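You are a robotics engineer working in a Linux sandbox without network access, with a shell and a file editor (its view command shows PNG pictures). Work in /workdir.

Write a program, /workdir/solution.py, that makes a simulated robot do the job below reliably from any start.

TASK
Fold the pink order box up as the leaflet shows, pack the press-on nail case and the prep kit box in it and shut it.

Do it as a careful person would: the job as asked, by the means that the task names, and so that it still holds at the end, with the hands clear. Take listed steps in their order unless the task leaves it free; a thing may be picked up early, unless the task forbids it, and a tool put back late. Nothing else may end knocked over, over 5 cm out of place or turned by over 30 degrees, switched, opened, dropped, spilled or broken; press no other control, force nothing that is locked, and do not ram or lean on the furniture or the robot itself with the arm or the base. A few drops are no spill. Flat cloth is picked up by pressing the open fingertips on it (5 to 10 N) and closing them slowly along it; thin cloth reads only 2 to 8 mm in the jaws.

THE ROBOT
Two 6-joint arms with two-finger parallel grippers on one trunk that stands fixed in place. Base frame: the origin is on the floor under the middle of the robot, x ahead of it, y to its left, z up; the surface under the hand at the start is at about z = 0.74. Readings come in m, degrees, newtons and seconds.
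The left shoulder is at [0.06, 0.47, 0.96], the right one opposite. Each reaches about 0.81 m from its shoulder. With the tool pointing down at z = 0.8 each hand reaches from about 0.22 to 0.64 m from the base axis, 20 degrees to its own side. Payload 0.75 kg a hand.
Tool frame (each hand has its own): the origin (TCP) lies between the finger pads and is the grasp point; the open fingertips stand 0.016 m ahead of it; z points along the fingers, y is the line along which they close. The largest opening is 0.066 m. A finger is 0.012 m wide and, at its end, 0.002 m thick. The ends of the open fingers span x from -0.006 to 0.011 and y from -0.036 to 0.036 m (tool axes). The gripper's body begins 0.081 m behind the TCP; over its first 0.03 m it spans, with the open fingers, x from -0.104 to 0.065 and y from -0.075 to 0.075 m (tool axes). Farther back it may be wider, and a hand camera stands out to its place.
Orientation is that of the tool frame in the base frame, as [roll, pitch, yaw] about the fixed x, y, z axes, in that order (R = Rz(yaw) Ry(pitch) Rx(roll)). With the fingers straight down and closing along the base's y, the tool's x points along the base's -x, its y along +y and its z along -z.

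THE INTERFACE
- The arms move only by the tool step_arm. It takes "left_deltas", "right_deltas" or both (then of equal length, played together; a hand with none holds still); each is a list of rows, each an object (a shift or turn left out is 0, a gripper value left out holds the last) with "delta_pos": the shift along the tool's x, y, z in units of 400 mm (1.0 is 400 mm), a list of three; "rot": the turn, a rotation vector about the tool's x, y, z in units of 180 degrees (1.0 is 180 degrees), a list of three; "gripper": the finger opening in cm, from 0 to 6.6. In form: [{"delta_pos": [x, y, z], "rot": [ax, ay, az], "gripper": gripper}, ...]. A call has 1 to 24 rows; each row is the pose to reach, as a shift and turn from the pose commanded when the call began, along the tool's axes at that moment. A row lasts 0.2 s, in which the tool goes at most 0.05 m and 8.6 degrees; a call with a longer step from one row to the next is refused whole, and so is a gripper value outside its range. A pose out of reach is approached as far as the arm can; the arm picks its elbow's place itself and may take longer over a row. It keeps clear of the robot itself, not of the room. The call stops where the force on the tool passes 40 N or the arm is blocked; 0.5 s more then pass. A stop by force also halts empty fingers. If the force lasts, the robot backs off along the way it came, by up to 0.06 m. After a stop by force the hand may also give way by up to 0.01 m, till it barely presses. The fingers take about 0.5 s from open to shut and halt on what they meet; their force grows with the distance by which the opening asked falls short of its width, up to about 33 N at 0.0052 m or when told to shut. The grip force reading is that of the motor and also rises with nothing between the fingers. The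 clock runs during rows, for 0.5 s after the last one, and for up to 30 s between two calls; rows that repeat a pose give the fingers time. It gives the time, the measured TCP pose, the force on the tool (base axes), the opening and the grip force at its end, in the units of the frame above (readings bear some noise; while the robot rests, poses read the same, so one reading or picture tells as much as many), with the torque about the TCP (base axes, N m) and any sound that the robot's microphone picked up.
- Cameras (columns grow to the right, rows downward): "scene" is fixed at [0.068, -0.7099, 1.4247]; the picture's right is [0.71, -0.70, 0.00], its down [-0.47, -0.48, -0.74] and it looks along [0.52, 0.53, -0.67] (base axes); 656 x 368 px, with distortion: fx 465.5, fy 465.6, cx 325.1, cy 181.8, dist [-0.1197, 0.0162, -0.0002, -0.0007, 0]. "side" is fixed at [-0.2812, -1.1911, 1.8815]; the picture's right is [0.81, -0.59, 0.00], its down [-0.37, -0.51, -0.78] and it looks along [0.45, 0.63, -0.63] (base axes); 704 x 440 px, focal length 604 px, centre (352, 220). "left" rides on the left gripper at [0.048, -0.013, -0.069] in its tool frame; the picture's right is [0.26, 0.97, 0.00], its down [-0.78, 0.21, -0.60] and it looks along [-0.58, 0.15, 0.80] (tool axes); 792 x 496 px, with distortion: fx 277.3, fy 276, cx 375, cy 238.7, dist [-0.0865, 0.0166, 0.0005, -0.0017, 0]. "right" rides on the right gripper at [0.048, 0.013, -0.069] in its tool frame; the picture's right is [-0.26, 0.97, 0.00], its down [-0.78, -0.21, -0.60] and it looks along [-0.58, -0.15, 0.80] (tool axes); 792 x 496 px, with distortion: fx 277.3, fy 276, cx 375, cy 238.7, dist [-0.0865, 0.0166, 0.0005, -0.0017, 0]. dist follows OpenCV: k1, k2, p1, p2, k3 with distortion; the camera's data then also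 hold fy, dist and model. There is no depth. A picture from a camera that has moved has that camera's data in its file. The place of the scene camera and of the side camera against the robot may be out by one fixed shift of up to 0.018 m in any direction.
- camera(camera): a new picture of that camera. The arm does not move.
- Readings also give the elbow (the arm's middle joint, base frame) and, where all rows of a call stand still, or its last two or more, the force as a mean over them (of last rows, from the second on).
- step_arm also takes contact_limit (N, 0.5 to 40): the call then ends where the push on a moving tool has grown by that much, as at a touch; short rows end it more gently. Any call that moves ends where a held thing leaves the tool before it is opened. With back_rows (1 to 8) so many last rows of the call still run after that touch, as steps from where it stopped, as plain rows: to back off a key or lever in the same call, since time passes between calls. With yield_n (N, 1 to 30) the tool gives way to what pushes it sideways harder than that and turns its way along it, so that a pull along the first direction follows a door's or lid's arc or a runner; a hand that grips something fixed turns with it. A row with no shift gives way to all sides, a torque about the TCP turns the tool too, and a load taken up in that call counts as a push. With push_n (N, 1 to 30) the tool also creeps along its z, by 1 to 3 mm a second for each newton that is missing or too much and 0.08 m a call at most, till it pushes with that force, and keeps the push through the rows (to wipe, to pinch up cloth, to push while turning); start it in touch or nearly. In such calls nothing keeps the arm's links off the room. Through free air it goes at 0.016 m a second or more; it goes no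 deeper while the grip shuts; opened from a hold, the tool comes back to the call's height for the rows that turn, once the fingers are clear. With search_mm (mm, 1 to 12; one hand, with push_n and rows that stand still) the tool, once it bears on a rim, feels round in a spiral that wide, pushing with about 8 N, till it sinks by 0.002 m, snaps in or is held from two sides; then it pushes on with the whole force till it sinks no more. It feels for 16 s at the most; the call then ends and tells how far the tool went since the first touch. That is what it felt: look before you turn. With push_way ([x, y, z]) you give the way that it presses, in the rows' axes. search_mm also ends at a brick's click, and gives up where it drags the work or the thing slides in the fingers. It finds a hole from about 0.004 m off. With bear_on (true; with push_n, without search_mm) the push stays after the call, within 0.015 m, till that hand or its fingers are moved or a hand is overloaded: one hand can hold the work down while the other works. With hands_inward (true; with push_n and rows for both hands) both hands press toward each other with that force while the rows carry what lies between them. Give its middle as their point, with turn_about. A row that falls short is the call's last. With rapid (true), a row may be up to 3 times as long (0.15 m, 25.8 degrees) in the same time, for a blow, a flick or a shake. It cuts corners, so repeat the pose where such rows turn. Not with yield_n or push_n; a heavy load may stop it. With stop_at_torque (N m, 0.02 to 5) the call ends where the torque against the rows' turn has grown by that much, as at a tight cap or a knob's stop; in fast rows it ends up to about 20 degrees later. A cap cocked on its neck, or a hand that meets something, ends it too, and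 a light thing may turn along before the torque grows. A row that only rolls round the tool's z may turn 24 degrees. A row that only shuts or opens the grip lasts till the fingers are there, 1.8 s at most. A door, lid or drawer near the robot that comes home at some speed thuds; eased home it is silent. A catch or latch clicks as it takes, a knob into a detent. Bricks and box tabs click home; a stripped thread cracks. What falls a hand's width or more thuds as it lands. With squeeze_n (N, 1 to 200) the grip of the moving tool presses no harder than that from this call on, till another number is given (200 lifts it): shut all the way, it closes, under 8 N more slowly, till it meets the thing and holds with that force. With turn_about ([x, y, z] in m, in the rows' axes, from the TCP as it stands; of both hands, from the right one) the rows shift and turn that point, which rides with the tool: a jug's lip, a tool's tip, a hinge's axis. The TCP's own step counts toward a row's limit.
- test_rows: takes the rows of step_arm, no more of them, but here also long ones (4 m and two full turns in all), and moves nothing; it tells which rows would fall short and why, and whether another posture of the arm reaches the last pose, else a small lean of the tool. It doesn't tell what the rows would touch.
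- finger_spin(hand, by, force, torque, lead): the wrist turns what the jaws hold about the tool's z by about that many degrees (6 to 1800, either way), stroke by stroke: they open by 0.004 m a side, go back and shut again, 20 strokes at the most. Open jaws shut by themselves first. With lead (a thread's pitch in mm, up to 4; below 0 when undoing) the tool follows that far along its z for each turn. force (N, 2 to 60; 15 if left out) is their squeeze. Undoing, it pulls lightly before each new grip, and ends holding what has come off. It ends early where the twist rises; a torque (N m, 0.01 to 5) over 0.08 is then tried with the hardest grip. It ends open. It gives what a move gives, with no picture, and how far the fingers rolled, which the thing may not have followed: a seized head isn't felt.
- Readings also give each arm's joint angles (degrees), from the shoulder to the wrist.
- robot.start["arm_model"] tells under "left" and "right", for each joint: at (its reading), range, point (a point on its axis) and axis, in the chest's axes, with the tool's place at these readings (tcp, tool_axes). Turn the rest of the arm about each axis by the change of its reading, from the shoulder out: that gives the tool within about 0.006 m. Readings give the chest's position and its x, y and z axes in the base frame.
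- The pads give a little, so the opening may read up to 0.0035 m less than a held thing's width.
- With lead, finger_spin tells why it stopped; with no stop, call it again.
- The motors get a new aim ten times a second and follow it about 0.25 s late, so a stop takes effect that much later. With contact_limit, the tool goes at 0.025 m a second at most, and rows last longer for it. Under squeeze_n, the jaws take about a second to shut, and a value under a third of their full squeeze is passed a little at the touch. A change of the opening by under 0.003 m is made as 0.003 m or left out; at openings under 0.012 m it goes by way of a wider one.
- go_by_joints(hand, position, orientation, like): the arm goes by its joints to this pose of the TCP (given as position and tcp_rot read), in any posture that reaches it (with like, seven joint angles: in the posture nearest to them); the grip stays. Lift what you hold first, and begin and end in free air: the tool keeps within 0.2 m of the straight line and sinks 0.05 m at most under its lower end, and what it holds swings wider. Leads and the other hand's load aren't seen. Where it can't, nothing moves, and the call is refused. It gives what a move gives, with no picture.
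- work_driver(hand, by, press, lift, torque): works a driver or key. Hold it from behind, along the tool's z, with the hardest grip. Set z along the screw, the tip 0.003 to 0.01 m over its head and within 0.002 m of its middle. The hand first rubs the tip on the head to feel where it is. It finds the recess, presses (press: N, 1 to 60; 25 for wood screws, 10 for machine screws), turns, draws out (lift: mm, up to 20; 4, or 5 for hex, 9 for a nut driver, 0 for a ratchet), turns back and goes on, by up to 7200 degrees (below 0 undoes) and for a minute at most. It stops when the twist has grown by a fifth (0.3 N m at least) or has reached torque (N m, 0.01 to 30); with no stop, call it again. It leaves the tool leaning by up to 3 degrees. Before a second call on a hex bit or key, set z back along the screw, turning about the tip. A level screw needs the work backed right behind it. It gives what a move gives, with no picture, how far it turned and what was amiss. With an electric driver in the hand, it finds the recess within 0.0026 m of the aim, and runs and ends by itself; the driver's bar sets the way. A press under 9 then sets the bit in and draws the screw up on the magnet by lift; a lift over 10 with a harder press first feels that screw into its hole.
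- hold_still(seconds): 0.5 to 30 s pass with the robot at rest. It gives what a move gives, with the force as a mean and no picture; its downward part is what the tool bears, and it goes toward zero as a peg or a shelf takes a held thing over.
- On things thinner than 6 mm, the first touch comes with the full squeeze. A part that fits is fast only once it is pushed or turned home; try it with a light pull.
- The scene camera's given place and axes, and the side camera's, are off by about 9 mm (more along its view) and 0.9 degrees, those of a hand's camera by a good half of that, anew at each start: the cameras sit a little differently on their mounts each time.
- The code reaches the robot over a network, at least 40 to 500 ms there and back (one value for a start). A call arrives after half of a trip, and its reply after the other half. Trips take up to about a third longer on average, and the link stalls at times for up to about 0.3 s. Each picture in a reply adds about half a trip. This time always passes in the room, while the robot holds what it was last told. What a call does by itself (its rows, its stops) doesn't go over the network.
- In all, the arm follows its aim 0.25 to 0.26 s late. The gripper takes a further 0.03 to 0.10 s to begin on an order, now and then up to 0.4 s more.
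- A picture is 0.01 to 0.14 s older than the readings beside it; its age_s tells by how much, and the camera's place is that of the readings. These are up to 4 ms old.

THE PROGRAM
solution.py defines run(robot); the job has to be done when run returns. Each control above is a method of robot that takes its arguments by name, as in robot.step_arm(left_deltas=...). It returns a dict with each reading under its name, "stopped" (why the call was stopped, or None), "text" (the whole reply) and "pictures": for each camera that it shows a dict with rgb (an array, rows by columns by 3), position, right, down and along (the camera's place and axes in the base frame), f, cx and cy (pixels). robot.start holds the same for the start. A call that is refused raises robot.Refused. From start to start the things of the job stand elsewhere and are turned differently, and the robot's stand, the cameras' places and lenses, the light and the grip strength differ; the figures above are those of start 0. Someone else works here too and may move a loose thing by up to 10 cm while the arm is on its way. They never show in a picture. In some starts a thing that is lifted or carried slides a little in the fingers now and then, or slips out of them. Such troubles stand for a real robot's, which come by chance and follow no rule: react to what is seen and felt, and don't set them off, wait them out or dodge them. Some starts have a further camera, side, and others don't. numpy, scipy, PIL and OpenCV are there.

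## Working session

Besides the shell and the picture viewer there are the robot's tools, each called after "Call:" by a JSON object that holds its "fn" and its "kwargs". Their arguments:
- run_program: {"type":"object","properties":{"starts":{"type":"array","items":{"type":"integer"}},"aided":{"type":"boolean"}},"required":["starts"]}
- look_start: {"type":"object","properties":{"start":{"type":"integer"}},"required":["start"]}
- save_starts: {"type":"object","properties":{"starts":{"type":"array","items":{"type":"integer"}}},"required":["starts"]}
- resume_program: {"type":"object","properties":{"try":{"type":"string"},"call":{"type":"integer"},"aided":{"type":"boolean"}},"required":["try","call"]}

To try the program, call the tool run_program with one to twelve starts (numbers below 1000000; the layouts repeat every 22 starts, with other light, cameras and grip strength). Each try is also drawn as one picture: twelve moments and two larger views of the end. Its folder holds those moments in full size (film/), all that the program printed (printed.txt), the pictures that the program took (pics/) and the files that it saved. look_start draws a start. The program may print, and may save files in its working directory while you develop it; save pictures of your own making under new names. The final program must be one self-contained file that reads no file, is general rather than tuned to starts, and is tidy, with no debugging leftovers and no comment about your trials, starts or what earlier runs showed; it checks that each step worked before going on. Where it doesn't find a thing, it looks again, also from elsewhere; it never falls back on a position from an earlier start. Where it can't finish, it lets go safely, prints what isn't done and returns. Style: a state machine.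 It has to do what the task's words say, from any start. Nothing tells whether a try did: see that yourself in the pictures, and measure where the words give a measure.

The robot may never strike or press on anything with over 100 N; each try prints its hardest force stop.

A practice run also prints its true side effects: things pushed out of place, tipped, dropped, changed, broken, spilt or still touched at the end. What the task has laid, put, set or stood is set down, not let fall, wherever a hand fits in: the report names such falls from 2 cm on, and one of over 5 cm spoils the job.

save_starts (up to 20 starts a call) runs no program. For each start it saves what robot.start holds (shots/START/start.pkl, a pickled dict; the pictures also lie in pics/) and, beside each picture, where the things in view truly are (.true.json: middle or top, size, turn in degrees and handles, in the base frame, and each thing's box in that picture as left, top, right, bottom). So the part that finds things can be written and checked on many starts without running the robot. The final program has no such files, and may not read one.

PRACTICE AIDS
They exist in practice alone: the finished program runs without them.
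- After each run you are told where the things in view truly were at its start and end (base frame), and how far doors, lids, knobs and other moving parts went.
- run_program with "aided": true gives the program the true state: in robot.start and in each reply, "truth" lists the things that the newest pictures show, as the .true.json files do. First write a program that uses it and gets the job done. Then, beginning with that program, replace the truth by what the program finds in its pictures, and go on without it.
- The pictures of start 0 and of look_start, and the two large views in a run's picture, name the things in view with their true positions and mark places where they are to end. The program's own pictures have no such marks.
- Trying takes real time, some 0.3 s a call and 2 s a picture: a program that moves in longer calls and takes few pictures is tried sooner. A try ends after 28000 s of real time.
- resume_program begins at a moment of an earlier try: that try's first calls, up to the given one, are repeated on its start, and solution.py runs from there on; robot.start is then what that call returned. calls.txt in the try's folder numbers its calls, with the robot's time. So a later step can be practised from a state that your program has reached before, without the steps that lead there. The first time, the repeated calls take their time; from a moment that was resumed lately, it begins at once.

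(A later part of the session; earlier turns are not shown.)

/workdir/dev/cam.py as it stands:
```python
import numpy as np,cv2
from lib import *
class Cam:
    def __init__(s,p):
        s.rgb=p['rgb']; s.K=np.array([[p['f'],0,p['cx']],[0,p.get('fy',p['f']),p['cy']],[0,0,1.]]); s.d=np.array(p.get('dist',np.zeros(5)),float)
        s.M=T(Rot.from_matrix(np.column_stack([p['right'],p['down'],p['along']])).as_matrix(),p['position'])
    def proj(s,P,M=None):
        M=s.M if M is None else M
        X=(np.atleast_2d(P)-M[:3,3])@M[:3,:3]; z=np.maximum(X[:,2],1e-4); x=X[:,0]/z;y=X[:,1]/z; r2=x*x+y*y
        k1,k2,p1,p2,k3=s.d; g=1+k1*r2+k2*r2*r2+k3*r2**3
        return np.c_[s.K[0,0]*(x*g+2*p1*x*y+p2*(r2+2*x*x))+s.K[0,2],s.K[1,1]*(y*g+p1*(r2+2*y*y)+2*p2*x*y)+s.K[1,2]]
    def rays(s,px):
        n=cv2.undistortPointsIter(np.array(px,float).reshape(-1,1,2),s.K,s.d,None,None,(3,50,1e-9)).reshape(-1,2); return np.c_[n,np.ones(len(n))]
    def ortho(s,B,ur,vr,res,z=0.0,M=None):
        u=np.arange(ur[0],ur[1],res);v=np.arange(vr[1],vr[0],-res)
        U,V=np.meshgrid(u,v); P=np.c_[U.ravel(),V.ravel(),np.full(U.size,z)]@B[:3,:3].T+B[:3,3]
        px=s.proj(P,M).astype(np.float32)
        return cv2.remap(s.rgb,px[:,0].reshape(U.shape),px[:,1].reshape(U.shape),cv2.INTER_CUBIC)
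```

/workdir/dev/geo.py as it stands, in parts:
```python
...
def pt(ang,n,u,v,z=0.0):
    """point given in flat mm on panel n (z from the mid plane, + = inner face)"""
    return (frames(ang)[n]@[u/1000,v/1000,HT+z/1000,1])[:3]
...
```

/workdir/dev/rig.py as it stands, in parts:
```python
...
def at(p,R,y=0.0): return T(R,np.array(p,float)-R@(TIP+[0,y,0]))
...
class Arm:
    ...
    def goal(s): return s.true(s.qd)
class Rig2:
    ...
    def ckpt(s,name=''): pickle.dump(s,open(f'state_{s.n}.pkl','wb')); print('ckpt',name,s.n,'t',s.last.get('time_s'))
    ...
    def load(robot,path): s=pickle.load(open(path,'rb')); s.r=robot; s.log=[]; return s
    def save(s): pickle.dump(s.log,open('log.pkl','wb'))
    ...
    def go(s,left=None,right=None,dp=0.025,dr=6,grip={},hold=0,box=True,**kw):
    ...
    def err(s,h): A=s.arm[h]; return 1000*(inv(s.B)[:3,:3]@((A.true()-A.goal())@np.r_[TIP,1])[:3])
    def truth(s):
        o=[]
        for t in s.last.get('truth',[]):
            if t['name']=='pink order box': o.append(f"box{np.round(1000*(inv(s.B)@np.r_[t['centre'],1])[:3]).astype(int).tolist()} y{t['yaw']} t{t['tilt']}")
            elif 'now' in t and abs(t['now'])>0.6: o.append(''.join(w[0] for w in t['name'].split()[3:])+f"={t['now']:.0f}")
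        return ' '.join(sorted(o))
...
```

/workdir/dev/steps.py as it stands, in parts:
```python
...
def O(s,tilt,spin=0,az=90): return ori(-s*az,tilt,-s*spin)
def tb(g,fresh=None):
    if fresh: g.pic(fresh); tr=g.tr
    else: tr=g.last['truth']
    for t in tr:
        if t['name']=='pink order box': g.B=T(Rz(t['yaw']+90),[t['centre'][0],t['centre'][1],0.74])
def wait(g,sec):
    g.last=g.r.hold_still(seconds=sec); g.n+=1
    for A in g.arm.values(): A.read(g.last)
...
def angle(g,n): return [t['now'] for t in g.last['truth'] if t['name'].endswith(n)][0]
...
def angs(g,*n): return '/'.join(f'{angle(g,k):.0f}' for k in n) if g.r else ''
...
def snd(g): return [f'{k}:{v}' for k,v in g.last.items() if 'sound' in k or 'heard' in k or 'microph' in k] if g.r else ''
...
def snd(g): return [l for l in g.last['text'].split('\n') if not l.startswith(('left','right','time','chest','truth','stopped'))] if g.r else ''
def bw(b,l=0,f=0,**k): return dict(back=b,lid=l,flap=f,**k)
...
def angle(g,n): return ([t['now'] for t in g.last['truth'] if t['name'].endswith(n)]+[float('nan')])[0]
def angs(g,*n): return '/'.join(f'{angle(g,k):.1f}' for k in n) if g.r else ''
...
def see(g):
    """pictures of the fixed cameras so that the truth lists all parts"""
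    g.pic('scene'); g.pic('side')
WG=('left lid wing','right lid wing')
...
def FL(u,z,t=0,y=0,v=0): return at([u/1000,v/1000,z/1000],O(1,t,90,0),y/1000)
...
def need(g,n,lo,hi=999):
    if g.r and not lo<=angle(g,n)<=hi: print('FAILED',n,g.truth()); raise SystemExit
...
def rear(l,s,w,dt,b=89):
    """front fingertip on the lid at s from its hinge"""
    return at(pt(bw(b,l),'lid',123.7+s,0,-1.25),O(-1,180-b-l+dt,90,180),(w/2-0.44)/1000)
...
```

View /workdir/runs/048_start16/film.png

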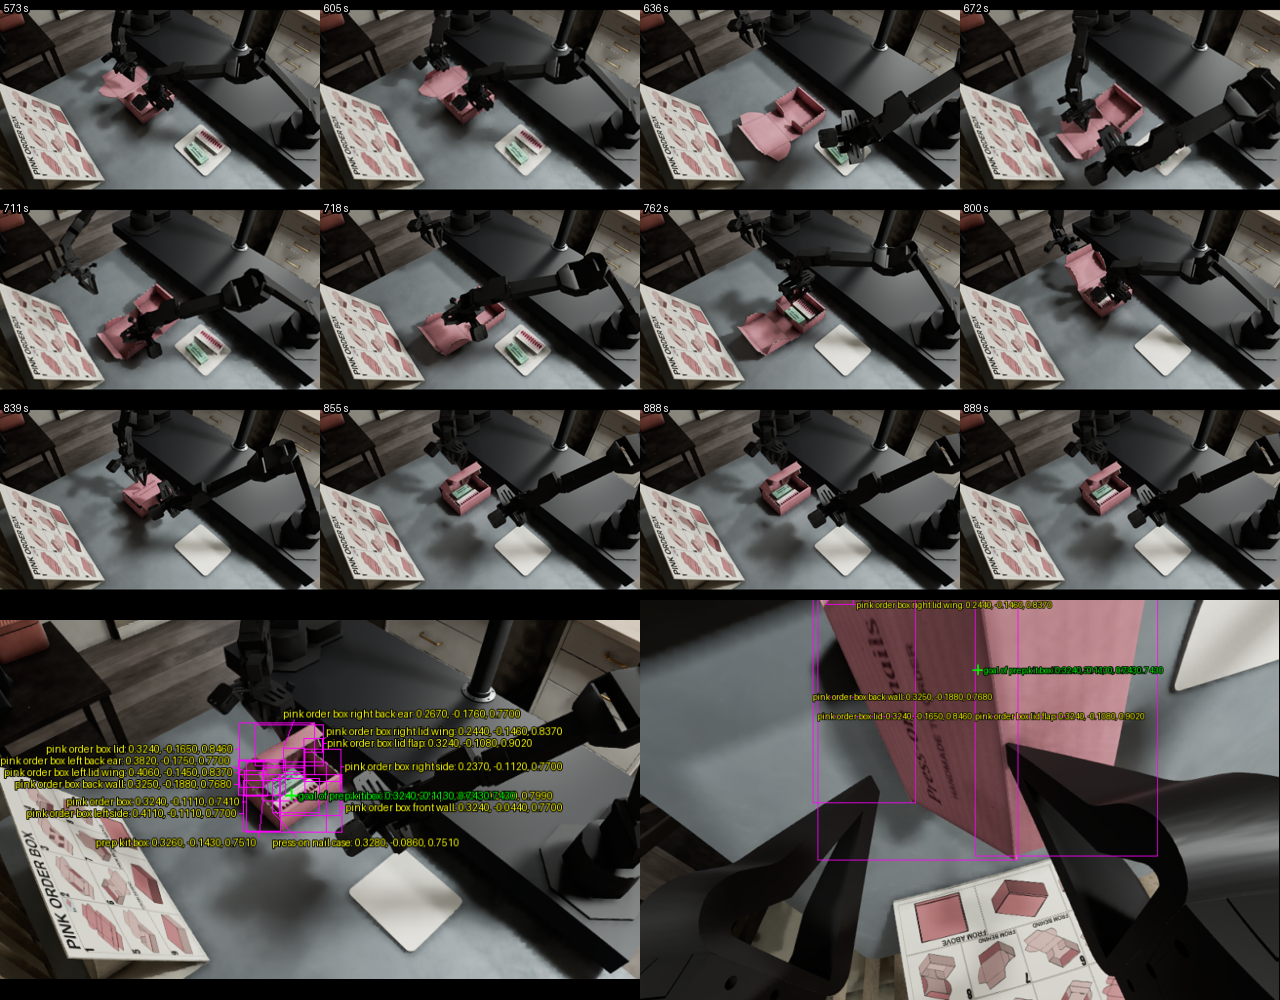

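```bash
cd /workdir; cat >> dev/steps.py <<'E'
def close2(g,l0=55,fe=106):
    def run(P,L=None,**k): g.go(right=P,left=L,hold=1,free=False,**k); print(g.err('right'),g.err('left'),angs(g,*BW,*WG),g.truth().split(' bw')[0],snd(g))
    g.skip=('lid','flap','front','back')
    run([rear(l0,131,28,-8),rear(l0,100,28,-12)],dp=0.012); run([rear(l0,80,64,-10),rear(l0,48,64,-10)],dp=0.012,grip={'right':0.064}); run([rear(l0,48,64,9),rear(l0,55,64,9)],dp=0.012)
    Fp=lambda l,f,r,off=0:at(pt(bw(89,l,f),'flap',246.9+r,0,-3-off),O(1,55,90,0))
    g.go(left=[FL(-100,60,55),FL(-110,115,55),Fp(l0,56,34,12)]); g.go(left=Fp(l0,56,34,2),hold=1)
    for l,f in((57,68),(59,80),(61,92),(63,102),(66,fe),(69,fe)): run(rear(l,56,64,9),Fp(l,f,34),dp=0.006); g.ang.update(bw(89,l,f))
    run(rear(76,56,64,9),Fp(76,100,18),dp=0.006); see(g); g.ckpt('tucked'); need(g,'lid flap',75)
    g.go(left=[FL(-90,85,55),FL(-190,110,35)]); g.ang.update(bw(89,90,88))
    for l in(82,87,92): run(rear(l,56,64,9),dp=0.004)
    E=rear(90,56,64,9); run([(E,[0,0,-10])],dp=0.005)
    wait(g,3); print(snd(g)); g.go(right=[E,T(None,[0.008,0,0.01])@E,T(None,[0.03,0,0.1])@E],dp=0.015,free=False); see(g)
    for k in range(3): print(angs(g,*BW,*WG)); wait(g,10)
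E
cat > solution.py <<'E'
import sys; sys.path.insert(0,'/workdir/dev')
from steps import *
def run(robot):
    g=Rig2.load(robot,'/workdir/runs/048_start16/state_275.pkl')
    try:
        close2(g); see(g)
    finally: g.save()
E
python3 dev/dry.py
```

```text
(no output)
```

Call:
{"fn": "resume_program", "kwargs": {"try": "runs/048_start16", "call": 275, "aided": true}}

```text
start 16: the program ran to its end; ended at 841 s after 14 calls; force stops 0; side effects: order box lid is still touched; picture: runs/049_start16/film.png
truly, at the start (base frame, m): pink order box middle [0.321, -0.055, 0.741], turned -88.0 degrees; press-on nail case middle [0.287, 0.24, 0.754], turned -87.0 degrees; pink order box inside top [0.323, -0.055, 0.743], turned -88.0 degrees; prep kit box middle [0.361, 0.24, 0.754], turned -95.0 degrees; pink order box back wall middle [0.416, -0.052, 0.741], turned to -0.0 degrees (shut 90.0, open 0.0); pink order box right side middle [0.325, -0.17, 0.741], turned to -0.0 degrees (shut 90.0, open 0.0); pink order box right back ear middle [0.417, -0.167, 0.741], turned to 0.0 degrees (shut 90.0, open 0.0); pink order box front wall middle [0.226, -0.058, 0.741], turned to -0.0 degrees (shut 90.0, open 0.0); pink order box right front ear middle [0.232, -0.173, 0.741], turned to -0.0 degrees (shut 90.0, open 0.0); pink order box left side middle [0.317, 0.06, 0.741], turned to -0.0 degrees (shut 90.0, open 0.0); pink order box wall top middle [0.194, -0.059, 0.741], turned to -0.0 degrees (shut 90.0, open 0.0); pink order box left back ear middle [0.41, 0.063, 0.741], turned to 0.0 degrees (shut 90.0, open 0.0); pink order box lid middle [0.506, -0.049, 0.741], turned to -0.0 degrees (shut 90.0, open 0.0); pink order box inner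 wall middle [0.162, -0.06, 0.741], turned to -0.0 degrees (shut 90.0, open 0.0); pink order box left front ear middle [0.225, 0.057, 0.741], turned to -0.0 degrees (shut 90.0, open 0.0); pink order box right lid wing middle [0.512, -0.152, 0.741], turned to 0.0 degrees (shut 90.0, open 0.0)
truly, at the end (base frame, m): pink order box middle [0.334, -0.126, 0.741], turned -180.0 degrees; press-on nail case middle [0.336, -0.094, 0.751], turned -180.0 degrees; pink order box inside top [0.334, -0.128, 0.743], turned -180.0 degrees; prep kit box middle [0.337, -0.159, 0.751], turned -179.0 degrees; pink order box lid middle [0.334, -0.131, 0.803], turned to 86.3 degrees (shut 90.0, open 0.0); pink order box lid flap middle [0.334, -0.049, 0.796], turned to 31.9 degrees (shut 90.0, open 0.0); pink order box wall top middle [0.334, -0.063, 0.799], turned to 80.0 degrees (shut 90.0, open 0.0); pink order box front wall middle [0.334, -0.059, 0.77], turned to 90.1 degrees (shut 90.0, open 0.0); pink order box inner wall middle [0.334, -0.067, 0.771], turned to 99.1 degrees (shut 90.0, open 0.0); pink order box back wall middle [0.335, -0.193, 0.77], turned to 89.9 degrees (shut 90.0, open 0.0); pink order box left lid wing middle [0.416, -0.126, 0.782], turned to 91.3 degrees (shut 90.0, open 0.0); pink order box left back ear middle [0.392, -0.189, 0.77], turned to 89.6 degrees (shut 90.0, open 0.0); pink order box right lid wing middle [0.254, -0.127, 0.782], turned to 93.3 degrees (shut 90.0, open 0.0); pink order box right back ear middle [0.277, -0.19, 0.77], turned to 89.6 degrees (shut 90.0, open 0.0); pink order box left side middle [0.421, -0.125, 0.77], turned to 89.5 degrees (shut 90.0, open 0.0); pink order box right side middle [0.248, -0.127, 0.77], turned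 to 89.5 degrees (shut 90.0, open 0.0)
truly, parts that move: pink order box back wall turns from 90 (shut) to 0 (open) degrees: -0 at the start, -1.1 to 90.5 on the way, 89.9 at the end; pink order box right side turns from 90 (shut) to 0 (open) degrees: -0 at the start, -0 to 89.9 on the way, 89.5 at the end; pink order box right back ear turns from 90 (shut) to 0 (open) degrees: 0 at the start, 0 to 90.1 on the way, 89.6 at the end; pink order box front wall turns from 90 (shut) to 0 (open) degrees: -0 at the start, -0 to 90.3 on the way, 90.1 at the end; pink order box right front ear turns from 90 (shut) to 0 (open) degrees: -0 at the start, -0 to -0 on the way, -0 at the end; pink order box left side turns from 90 (shut) to 0 (open) degrees: -0 at the start, -0 to 90 on the way, 89.5 at the end; pink order box wall top turns from 90 (shut) to 0 (open) degrees: -0 at the start, -0 to 80.5 on the way, 80 at the end; pink order box left back ear turns from 90 (shut) to 0 (open) degrees: 0 at the start, 0 to 90.1 on the way, 89.6 at the end
[-0.9 -0.6 -0.7] [-0.3  0.5 -0.5] 85/67/55/92/94 box[23, -2, 1] y-180.0 t0 
[-5.5  1.2  5.4] [-0.3  0.5 -0.5] 87/86/45/91/93 box[41, -2, 1] y-179.0 t0 
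[-2.5  8.1 17.5] [-0.7  0.5 -1.4] 90/86/33/91/93 box[30, 6, 1] y-180.0 t0 
[-3.5  9.  16.5] [ 0.2  0.2 -0.6] 90/86/32/91/93 box[28, 6, 1] y-180.0 t0 
[-3.8  9.2 16.4] [ 0.4 -0.4  0.1] 90/86/32/91/93 box[28, 6, 1] y-180.0 t0 
[-4.1  9.1 16.5] [ 0.8 -0.3  0.4] 90/86/32/91/93 box[28, 6, 1] y-180.0 t0 
[-4.6  9.2 16.5] [ 0.9 -0.2  0.7] 90/86/32/91/93 box[28, 6, 1] y-180.0 t0 
[-5.3  9.3 16.5] [ 0.9 -0.3  1.1] 90/86/32/91/93 box[28, 6, 1] y-180.0 t0 
[-6.   9.  16.4] [ 1.2 -2.4 -0. ] 90/86/32/91/93 box[28, 6, 1] y-180.0 t0 
[-6.7  9.5 16.5] [ 0.2 -2.3  1.6] 90/86/32/91/93 box[28, 6, 1] y-180.0 t0 
ckpt tucked 289 t 840.2
FAILED lid flap box[28, 6, 1] y-180.0 t0 bw=90 fw=90 iw=99 l=86 lbe=90 lf=32 llw=91 ls=90 rbe=90 rlw=93 rs=90 wt=80
```

```bash
cd /workdir; cat >> dev/steps.py <<'E'
def corner(b,l,f,a=40,r=32,tmax=80,dt=0,off=0):
    A=bw(b,l,f); P1=pt(A,'lid',246.9-a,0,-1.25); P2=pt(A,'flap',246.9+r,0,-1.25); d=P2-P1; w=np.linalg.norm(d)+0.0009
    R=O(-1,min(tmax,180-np.degrees(np.arctan2(d[2],d[0]))%360)+dt,90,180); return at(P1-R[:,2]*off/1000,R,-(w/2-0.00044)),w
def close(g,f0=64):
    b,l=(angle(g,BW[0]),angle(g,BW[1])) if g.r else (43,0); g.skip=('front','top','inner','lid','flap'); tb(g)
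    V=lambda b,l,f=f0,**k:corner(b,l,f,**k)[0]
    g.go(right=[V(b,l,off=50),V(b,l,off=12)],grip={'right':corner(b,l,f0)[1]})
    def run(P,**k): g.go(right=P,hold=1,free=False,**k); print(g.err('right'),g.arm['right'].w,angs(g,*BW,*WG),g.truth().split(' bw')[0],snd(g))
    run([V(b,l)],dp=0.006); run([V(k,(k-b)/(90-b)*8) for k in np.linspace(b,90,8)]+[V(90,13)]); g.ang.update(bw(90,13,f0))
    G=inv(g.B)@g.arm['left'].goal(); g.go(left=G,grip={'left':0.04},hold=3,free=False); g.skip=('lid',)
    g.go(left=[FL(-61,32,18),FL(-62,42,30),FL(-68,62,36),FL(-80,80,42),FL(-100,70,50)]); g.go(left=[FL(-80,42,55),FL(-69,42,55)],grip={'left':0},hold=1,dp=0.012); print('stop',angs(g,*BW),g.truth().split(' bw')[0]); g.skip=('lid','flap','front')
    for ls in((18,26,32),(38,44,48)): run([V(89,l) for l in ls],dp=0.008); g.ang['lid']=ls[-1]
    g.go(left=[FL(-100,50,55),FL(-200,100,35)]); g.ckpt('vee'); close2(g)
def close2(g,fe=106):
    def run(P,**k): g.go(right=P,hold=1,free=False,**k); print(g.err('right'),g.arm['right'].w,angs(g,*BW,*WG),g.truth().split(' bw')[0],snd(g))
    for l,f in((52,75),(55,85),(58,93),(61,100),(64,fe),(71,fe)): G,w=corner(89,l,f); run(G,grip={'right':w},squeeze_n=200,dp=0.006); g.ang.update(bw(89,l,f))
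    see(g); g.ckpt('tucked'); need(g,'lid flap',80)
    for l,dt in((75,14),(80,34),(85,50),(91,60)): run(corner(89,l,fe,dt=dt)[0],dp=0.005)
    E=corner(90,91,fe,dt=60)[0]; run([(E,[0,0,-8])],dp=0.005)
    wait(g,3); print(snd(g)); g.go(right=[E,T(None,[0,0,0.1])@E],dp=0.015,free=False); see(g)
    for k in range(3): print(angs(g,*BW,*WG)); wait(g,10)
E
cat > solution.py <<'E'
import sys; sys.path.insert(0,'/workdir/dev')
from steps import *
def run(robot):
    g=Rig2.load(robot,'/workdir/runs/048_start16/state_266.pkl')
    try:
        close(g); see(g)
    finally: g.save()
E
python3 dev/dry.py
```

```text
run6/close492 rf+:flap=0 lf+:front=1 lf-:front=0
```

```bash
cd /workdir; cat solution.py; wc -l dev/*.py; ls runs | tail -5
```

```text
import sys; sys.path.insert(0,'/workdir/dev')
from steps import *
def run(robot):
    g=Rig2.load(robot,'/workdir/runs/048_start16/state_266.pkl')
    try:
        close(g); see(g)
    finally: g.save()
   14 dev/an1.py
   16 dev/an2.py
   11 dev/an3.py
   17 dev/an4.py
   48 dev/blank.py
   18 dev/cam.py
   24 dev/dry.py
   31 dev/fing.py
   17 dev/g2.py
   89 dev/geo.py
   30 dev/geo_fit.py
   89 dev/lib.py
   13 dev/mont.py
   11 dev/o1.py
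   18 dev/o10.py
   19 dev/o11.py
   21 dev/o2.py
   22 dev/o3.py
   23 dev/o4.py
   17 dev/o5.py
   12 dev/o6.py
   28 dev/o7.py
   11 dev/o8.py
   23 dev/o9.py
   18 dev/p1.py
  133 dev/rig.py
   22 dev/s1.py
   29 dev/s2.py
  502 dev/steps.py
 1326 total
045_start16
046_start16
047_start16
048_start16
049_start16
```

```bash
cd /workdir; cat dev/rig.py; cat dev/geo.py
```

```text
from lib import *
from cam import Cam
import blank, fing, os
from scipy.optimize import least_squares
np.set_printoptions(precision=1,suppress=True,linewidth=200)
TIP=np.array([0.0035,0,0.016])
HANDS=('left','right')
KP=np.array([200,265,240,50,140,10.]); FR=np.radians([.18,1.08,.53,.15,.3,.15]); BI=np.radians([0,-.52,.08,0,0,0]); LEARN=np.radians([.08,.35,.2,0,.1,0])
def ori(az,tilt,spin=0): return Rz(az)@Ry(-tilt)@DOWN@Rz(spin)
def at(p,R,y=0.0): return T(R,np.array(p,float)-R@(TIP+[0,y,0]))
PRIOR=np.r_[np.radians([.7,.7,.9,1.2,1.5,3]),np.radians([.4,.7,.4]),[.0015,.0015,.002],np.radians([.4]*3),np.radians([.25]*3),[.002]*3]
MEAN=np.zeros(21); MEAN[6:9]=np.radians([.2,-.7,-.4])
class Arm:
    def __init__(s,start,h):
        s.h=h; s.kin=Kin(start,h); s.x=MEAN.copy(); s.C=None
        s.read(start); s.cmd=s.tcp.copy(); s.qd=s.q.copy(); s.sg=np.zeros(6)
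        s.fr=np.radians([.18,1.08,.53,.15,.3,.15]); s.bias=np.radians([0,-.52,.08,0,0,0]); s.turn=s.q.copy()
    def read(s,r):
        s.tcp=T(rpy(r[s.h+'_tcp_rot']),r[s.h+'_position']); q=np.radians(np.array(r[s.h+'_joint angles'])[IDX])
        M,J,_,_=s.kin.fk(q,True); e=np.r_[s.tcp[:3,3]-M[:3,3],logR(s.tcp[:3,:3]@M[:3,:3].T)]; w=np.array([1e4]*3+[1.5e3]*3)
        s.q=q+np.linalg.lstsq(np.vstack([J*w[:,None],np.eye(6)*1e3]),np.r_[e*w,np.zeros(6)],rcond=None)[0]
        s.w=r[s.h+'_gripper_width']; s.F=np.array(r[s.h+'_contact_force'])
    def true(s,q=None,x=None):
        q=s.q if q is None else q; x=s.x if x is None else x
        M,J,A,P=s.kin.fk(q,True); g=np.zeros(6)
        lev=lambda r,a: r[0]*a[1]-r[1]*a[0]
        g[1]=x[6]*lev(P[4]-P[1],A[1])/0.4; g[2]=x[7]*lev(P[4]-P[2],A[2])/0.3; g[4]=x[8]*lev(M[:3,2],A[4])
        W=s.kin.fk(q+x[:6]+g); W[:3,3]+=W[:3,:3]@x[9:12]; R=rv(x[15:18])
        return T(R,P[1]-R@P[1]+x[18:21])@W
    def cam(s,q=None,x=None):
        x=s.x if x is None else x; R=rv(x[12:15])
        return s.true(q,x)@T(R,TIP-R@TIP)@s.C
    def solve(s,G,q):
        q=np.array(q,float)
        for _ in range(40):
            M=s.true(q); J=s.kin.fk(q,True)[1]; e=np.r_[G[:3,3]-M[:3,3],logR(G[:3,:3]@M[:3,:3].T)]
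            if np.abs(e).max()<2e-5: break
            d=J.T@np.linalg.solve(J@J.T+1e-5*np.eye(6),e); q+=d*min(1,0.3/np.abs(d).max())
        if np.abs(e).max()>2e-3 or (q<s.kin.rng[:,0]+0.02).any() or (q>s.kin.rng[:,1]-0.02).any() or q[2]<0.3: raise ValueError(f'unreachable {s.h} {np.degrees(q)} {np.abs(e).max()}')
        return q
    force=np.zeros(3); dq=np.zeros(6)
    def aim(s,G,F=np.zeros(3)):
        q=s.solve(G,s.qd); M,J,_,_=s.kin.fk(q,True); dq=J.T@np.r_[F,np.cross(M[:3,:3]@TIP,F)]/KP
        s.sg=np.clip(s.sg+(q+dq-s.qd-s.dq)/np.radians(0.08),-1,1); s.qd=q; s.dq=dq; s.force=F
        s.qc=q+dq+s.sg*s.fr+s.bias
        return s.kin.fk(s.qc)
    def learn(s,q0):
        e=(s.qd-s.q)*(np.abs(s.sg)>0.99)*((s.q-q0)*s.sg>np.radians(0.1)); e=np.clip(e,-0.02,0.02)
        s.fr=np.clip(s.fr+0.25*e*s.sg,FR-LEARN,FR+LEARN); s.bias=np.clip(s.bias+0.25*e,BI-LEARN,BI+LEARN)
    def resync(s): s.force=np.zeros(3); s.dq=np.zeros(6); s.cmd=s.tcp.copy(); s.qd=s.q.copy(); s.sg=np.clip(-s.bias/(s.fr+1e-4),-1,1)
    def goal(s): return s.true(s.qd)
class Rig2:
    def __init__(s,robot):
        s.r=robot; s.last=robot.start; s.n=0; s.log=[]; s.arm={h:Arm(robot.start,h) for h in HANDS}; s.obs=[]; s.B=None
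    def __getstate__(s): return {k:v for k,v in s.__dict__.items() if k not in('r','log')}
    def ckpt(s,name=''): pickle.dump(s,open(f'state_{s.n}.pkl','wb')); print('ckpt',name,s.n,'t',s.last.get('time_s'))
    @staticmethod
    def load(robot,path): s=pickle.load(open(path,'rb')); s.r=robot; s.log=[]; return s
    def save(s): pickle.dump(s.log,open('log.pkl','wb'))
    def rows(s,paths,grip={},free=True,**kw):
        n=max(len(p) for p in paths.values()); C={h:[s.arm[h].cmd] for h in paths}
        for i in range(n):
            new={}
            for h,p in paths.items(): G=p[min(i,len(p)-1)]; new[h]=s.arm[h].aim(*G) if isinstance(G,tuple) else s.arm[h].aim(G)
            m=int(max(max(d/0.047,r/8.2) for d,r in(dist(C[h][-1],new[h]) for h in paths)))+1
            for h in paths: A=C[h][-1]; C[h]+=[interp(A,new[h],(j+1)/m) for j in range(m)]
        n=len(C[h])-1
        for a in range(0,n,24):
            args={}
            for h in paths:
                A=s.arm[h]; I=inv(A.cmd); R=[]
                for G in C[h][a+1:a+25]:
                    D=I@G; row={'delta_pos':(D[:3,3]/0.4).tolist(),'rot':(logR(D[:3,:3])/np.pi).tolist()}
                    if h in grip: row['gripper']=grip[h]*100
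                    R.append(row)
                args[h+'_deltas']=R; A.cmd=G
            s.n+=1; s.last=s.r.step_arm(**args,**kw); q0={h:A.q for h,A in s.arm.items()}
            for A in s.arm.values(): A.read(s.last)
            s.log.append(('move',s.last,{h:(A.qd.copy(),A.sg.copy(),A.q.copy(),A.cmd.copy()) for h,A in s.arm.items()}))
            for k,v in s.last.items():
                if 'out of reach' in k: print('REACH',k[:5],v); raise SystemExit
            if s.last['stopped']:
                print('STOP',s.last['stopped'])
                for A in s.arm.values(): A.resync()
                return False
            if free and a+24>=n:
                for h in paths: s.arm[h].learn(q0[h])
        return True
    def go(s,left=None,right=None,dp=0.025,dr=6,grip={},hold=0,box=True,**kw):
        P={}
        for h,G in(('left',left),('right',right)):
            if G is None: continue
            if not isinstance(G,list): G=[G]
            A=s.arm[h].goal();Fa=s.arm[h].force;P[h]=[]
            for B in G:
                B,F=B if isinstance(B,tuple) else (B,np.zeros(3)); F=np.array(F,float)
                if box: B=s.B@B; F=s.B[:3,:3]@F
                d,r=dist(A,B); n=max(1,int(np.ceil(max(d/dp,r/dr,np.linalg.norm(F-Fa)/4)))); P[h]+=[(interp(A,B,(i+1)/n),Fa+(F-Fa)*(i+1)/n) for i in range(n)];A=B;Fa=F
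            P[h]+=[(A,Fa)]*hold
        return s.rows(P,grip,**kw)
    def settle(s,*hs,tol=0.8,n=2):
        for _ in range(n):
            P={}
            for h in hs:
                if np.linalg.norm(s.err(h))>tol: A=s.arm[h]; P[h]=[A.goal()]*2; A.qd=A.q.copy()
            if P: s.rows(P)
    def pic(s,c):
        s.n+=1; r=s.r.camera(camera=c); s.log.append(('pic',r,dict(cam=c,last=s.last,M=s.arm[c].cam() if c in s.arm and s.arm[c].C is not None else None,B=s.B))); s.tr=r.get('truth'); return Cam(r['pictures'][c])
    def calib(s,h,c=None):
        A=s.arm[h]; c=c or s.pic(h)
        if A.C is None:
            A.C,inf=fing.finger_fit(c,inv(A.tcp)@c.M,A.w)
        M,inf=blank.fit(c,inv(s.B)@A.cam())
        if inf is None or inf['n']<0.5*inf['nok']: print('calib fail',h); return
        cov=np.linalg.inv(inf['H']/1.5**2+np.eye(6))+np.diag([5e-4**2]*3+[2e-3**2]*3)
        s.obs.append((h,A.q.copy(),s.B@M,np.linalg.inv(np.linalg.cholesky(cov))))
        e0=1000*((s.B@M@inv(A.cam())@A.true())[:3,3]-A.true()[:3,3])
        def f(z):
            x=MEAN+z*PRIOR; r=[z]
            for hh,q,W,S in s.obs:
                if hh==h: D=inv(W)@A.cam(q,x); r.append(S@np.r_[D[:3,3],logR(D[:3,:3])])
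            return np.concatenate(r)
        A.x=MEAN+least_squares(f,(A.x-MEAN)/PRIOR,max_nfev=4).x*PRIOR
        print('calib',h,inf['n'],inf['nok'],'innov',e0)
    def tip(s,h,y=0.0): return (inv(s.B)@s.arm[h].true()@np.r_[TIP+[0,y,0],1])[:3]
    def err(s,h): A=s.arm[h]; return 1000*(inv(s.B)[:3,:3]@((A.true()-A.goal())@np.r_[TIP,1])[:3])
    def truth(s):
        o=[]
        for t in s.last.get('truth',[]):
            if t['name']=='pink order box': o.append(f"box{np.round(1000*(inv(s.B)@np.r_[t['centre'],1])[:3]).astype(int).tolist()} y{t['yaw']} t{t['tilt']}")
            elif 'now' in t and abs(t['now'])>0.6: o.append(''.join(w[0] for w in t['name'].split()[3:])+f"={t['now']:.0f}")
        return ' '.join(sorted(o))
    def say(s,tag,h,y=0.0): print(tag,'tip',1000*s.tip(h,y),'err',s.err(h),'F',s.arm[h].F,s.truth())
from lib import *
import cv2
from scipy.spatial import ConvexHull
HT=0.00125
def _rect(u0,u1,v0,v1): return [(u0,v0),(u1,v0),(u1,v1),(u0,v1)]
# name: (parent, hinge point, outward direction, outline) in flat mm
PAN={'base':(None,None,None,_rect(-66.7,66.7,-86.5,86.5)),
 'front':('base',(-66.7,0),(-1,0),_rect(-123.6,-66.7,-89,89)),
 'top':('front',(-123.6,0),(-1,0),_rect(-130.3,-123.6,-84.5,84.5)),
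 'inner':('top',(-130.3,0),(-1,0),[(-130.3,84.5),(-186,82),(-186,-82),(-130.3,-84.5)]),
 'back':('base',(66.7,0),(1,0),_rect(66.7,123.7,-87.5,87.5)),
 'lid':('back',(123.7,0),(1,0),_rect(123.7,246.9,-82,82)),
 'flap':('lid',(246.9,0),(1,0),[(246.9,-76),(294.5,-66),(294.5,66),(246.9,76)])}
for n,s in(('L',1),('R',-1)):
    m=lambda P:[(u,v*s) for u,v in P]
    PAN['side'+n]=('base',(0,86.5*s),(0,s),m(_rect(-63.3,63.3,86.5,144)))
    for e,k in(('f',-1),('b',1)):
        PAN[e+'ear'+n]=('side'+n,(63.3*k,0),(k,0),m([(63.3*k,90.5),(122.7*k,90.5),(122.7*k,132.8),(104*k,142.3),(63.3*k,142.3)]))
    PAN['wing'+n]=('lid',(0,82*s),(0,s),m([(131.5,82),(134,94),(140,102),(158,117.5),(184,131),(222,131),(238,82)]))
def frames(ang):
    F={}
    for n,(p,h,d,o) in PAN.items():
        if p is None: F[n]=np.eye(4); continue
        R=rv(np.cross([d[0],d[1],0],[0,0,1.])*np.radians(ang.get(n,0))); c=np.array([h[0]/1000,h[1]/1000,HT])
        F[n]=F[p]@T(R,c-R@c)
    return F
def pt(ang,n,u,v,z=0.0):
    """point given in flat mm on panel n (z from the mid plane, + = inner face)"""
    return (frames(ang)[n]@[u/1000,v/1000,HT+z/1000,1])[:3]
def _box(x0,x1,y0,y1,z0,z1): return np.array([(x,y,z) for x in(x0,x1) for y in(y0,y1) for z in(z0,z1)],float)
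def hand(w,h):
    w=w*500; P={}
    for n,s in(('f+',1),('f-',-1)):
        P[n]=np.array([(x,s*(w+y),z) for z,x0,x1,y0,y1 in((16,-1.35,8.3,-.44,1.8),(-10,-10.5,13.7,2,13),(-40,-21,21,3.5,23),(-55,-27,27,4,26),(-72,-22,22,4,26)) for x in(x0,x1) for y in(y0,y1)])
    P['rail']=_box(-28,28,-76,76,-102,-72); P['house']=_box(-42,26,-26,26,-200,-100); P['dummy']=_box(-115,-42,-26,26,-140,-92)
    c=13 if h=='right' else -13; P['cam']=_box(28,64,c-13,c+13,-92,-68)
    return {k:v/1000 for k,v in P.items()}
def _samp(V,st=0.004):
    H=ConvexHull(V); out=[V]
    for a,b,c in V[H.simplices]:
        n=int(max(np.linalg.norm(b-a),np.linalg.norm(c-a))/st)+1; i,j=np.meshgrid(np.arange(n+1),np.arange(n+1)); k=i+j<=n
        out.append(a+np.outer(i[k]/n,b-a)+np.outer(j[k]/n,c-a))
    Q=np.vstack(out); return Q[np.unique(np.round(Q/st*1.5),axis=0,return_index=True)[1]],H.equations
_c={}
def hparts(w,h):
    k=(round(w,3),h)
    if k not in _c:
        _c[k]={}
        for n,V in hand(w,h).items():
            S,E=_samp(V,0.002 if n[0]=='f' else 0.005); _c[k][n]=(np.vstack([S,V]),E)
    return _c[k]
def sd(E,P): return (P@E[:,:3].T+E[:,3]).max(1)
_pe={n:ConvexHull(np.array([(u/1000,v/1000,z) for u,v in o for z in(0,2*HT)])).equations for n,(p,h,d,o) in PAN.items()}
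def clear(ang,hands,B=None,lim=0.008,skip=()):
    """hands: {h:(pose in box frame,w)}; lists pairs closer than lim (mm)"""
    F=frames(ang); out={}
    W={h:{n:(S@M[:3,:3].T+M[:3,3],E,inv(M)) for n,(S,E) in hparts(w,h).items()} for h,(M,w) in hands.items()}
    for h in W:
        for n,(S,E,I) in W[h].items():
            out[h[0]+n,'table']=S[:,2].min()
            if B is not None:
                X=S@B[:3,:3].T+B[:3,3]; out[h[0]+n,'slab']=np.hypot(np.maximum(X[:,0]-0.172,0),np.maximum(X[:,2]-0.832,0)).min()-0.02
            if S[:,2].min()>0.25: continue
            for p,Fp in F.items(): out[h[0]+n,p]=sd(_pe[p],(S-Fp[:3,3])@Fp[:3,:3]).min()
    if len(W)==2:
        for n,(S,E,I) in W['left'].items():
            for m,(S2,E2,I2) in W['right'].items(): out['l'+n,'r'+m]=sd(E2,S@I2[:3,:3].T+I2[:3,3]).min()
    return {k:round(v*1000,1) for k,v in out.items() if v<lim and k[1] not in skip}
def draw(ang,hands,views=((0,0),(-90,0),(-90,90)),c=(0,0,0.07),sc=1000,size=(400,330),extra=()):
    polys=[]; F=frames(ang)
    for n,(p,h,d,o) in PAN.items(): polys.append((np.array([(F[n]@[u/1000,v/1000,HT,1])[:3] for u,v in o]),(230,140,160)))
    for h,(M,w) in hands.items():
        for n,V in hand(w,h).items():
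            V=V@M[:3,:3].T+M[:3,3]
            for s in ConvexHull(V).simplices: polys.append((V[s],(90,160,90) if h=='left' else (90,120,200)))
    ims=[]
    for az,el in views:
        a,e=np.radians([az,el]); d=np.array([np.cos(a)*np.cos(e),np.sin(a)*np.cos(e),-np.sin(e)]) if az!=-90 else np.array([0,np.cos(e),-np.sin(e)]); r=np.array([np.sin(a),-np.cos(a),0]) if az!=-90 else np.array([1.,0,0]); dn=np.cross(d,r)
        im=np.full((size[1],size[0],3),255,np.uint8); Z=np.full(size[::-1],1e9); X,Y=np.meshgrid(np.arange(size[0]),np.arange(size[1]))
        for P,col in polys:
            Q=P-c; px=np.c_[Q@r*sc+size[0]/2,Q@dn*sc+size[1]/2]; n=unit(np.cross(P[1]-P[0],P[2]-P[0])+1e-15); m=np.zeros(size[::-1],np.uint8)
            cv2.fillPoly(m,[np.round(px).astype(np.int32)],1); z=Q@d
            if abs(n@d)>0.05: k=np.linalg.lstsq(np.c_[px,np.ones(len(px))],z,rcond=None)[0]; D=np.clip(k[0]*X+k[1]*Y+k[2],z.min(),z.max())
            else: D=np.full(X.shape,z.min())
            if col[0]>200: cv2.polylines(m,[np.round(px).astype(np.int32)],True,2)
            k=(m>0)&(D<Z+1e-4); Z[k]=D[k]; im[k]=np.array(col)*(0.55+0.45*abs(n@unit(d+.4*dn+.3*r))); im[k&(m==2)]=(90,0,30)
        ims.append(im)
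    return np.hstack(ims)
def show(rows): cv2.imwrite('/workdir/v.png',np.vstack(rows)[...,::-1])
```

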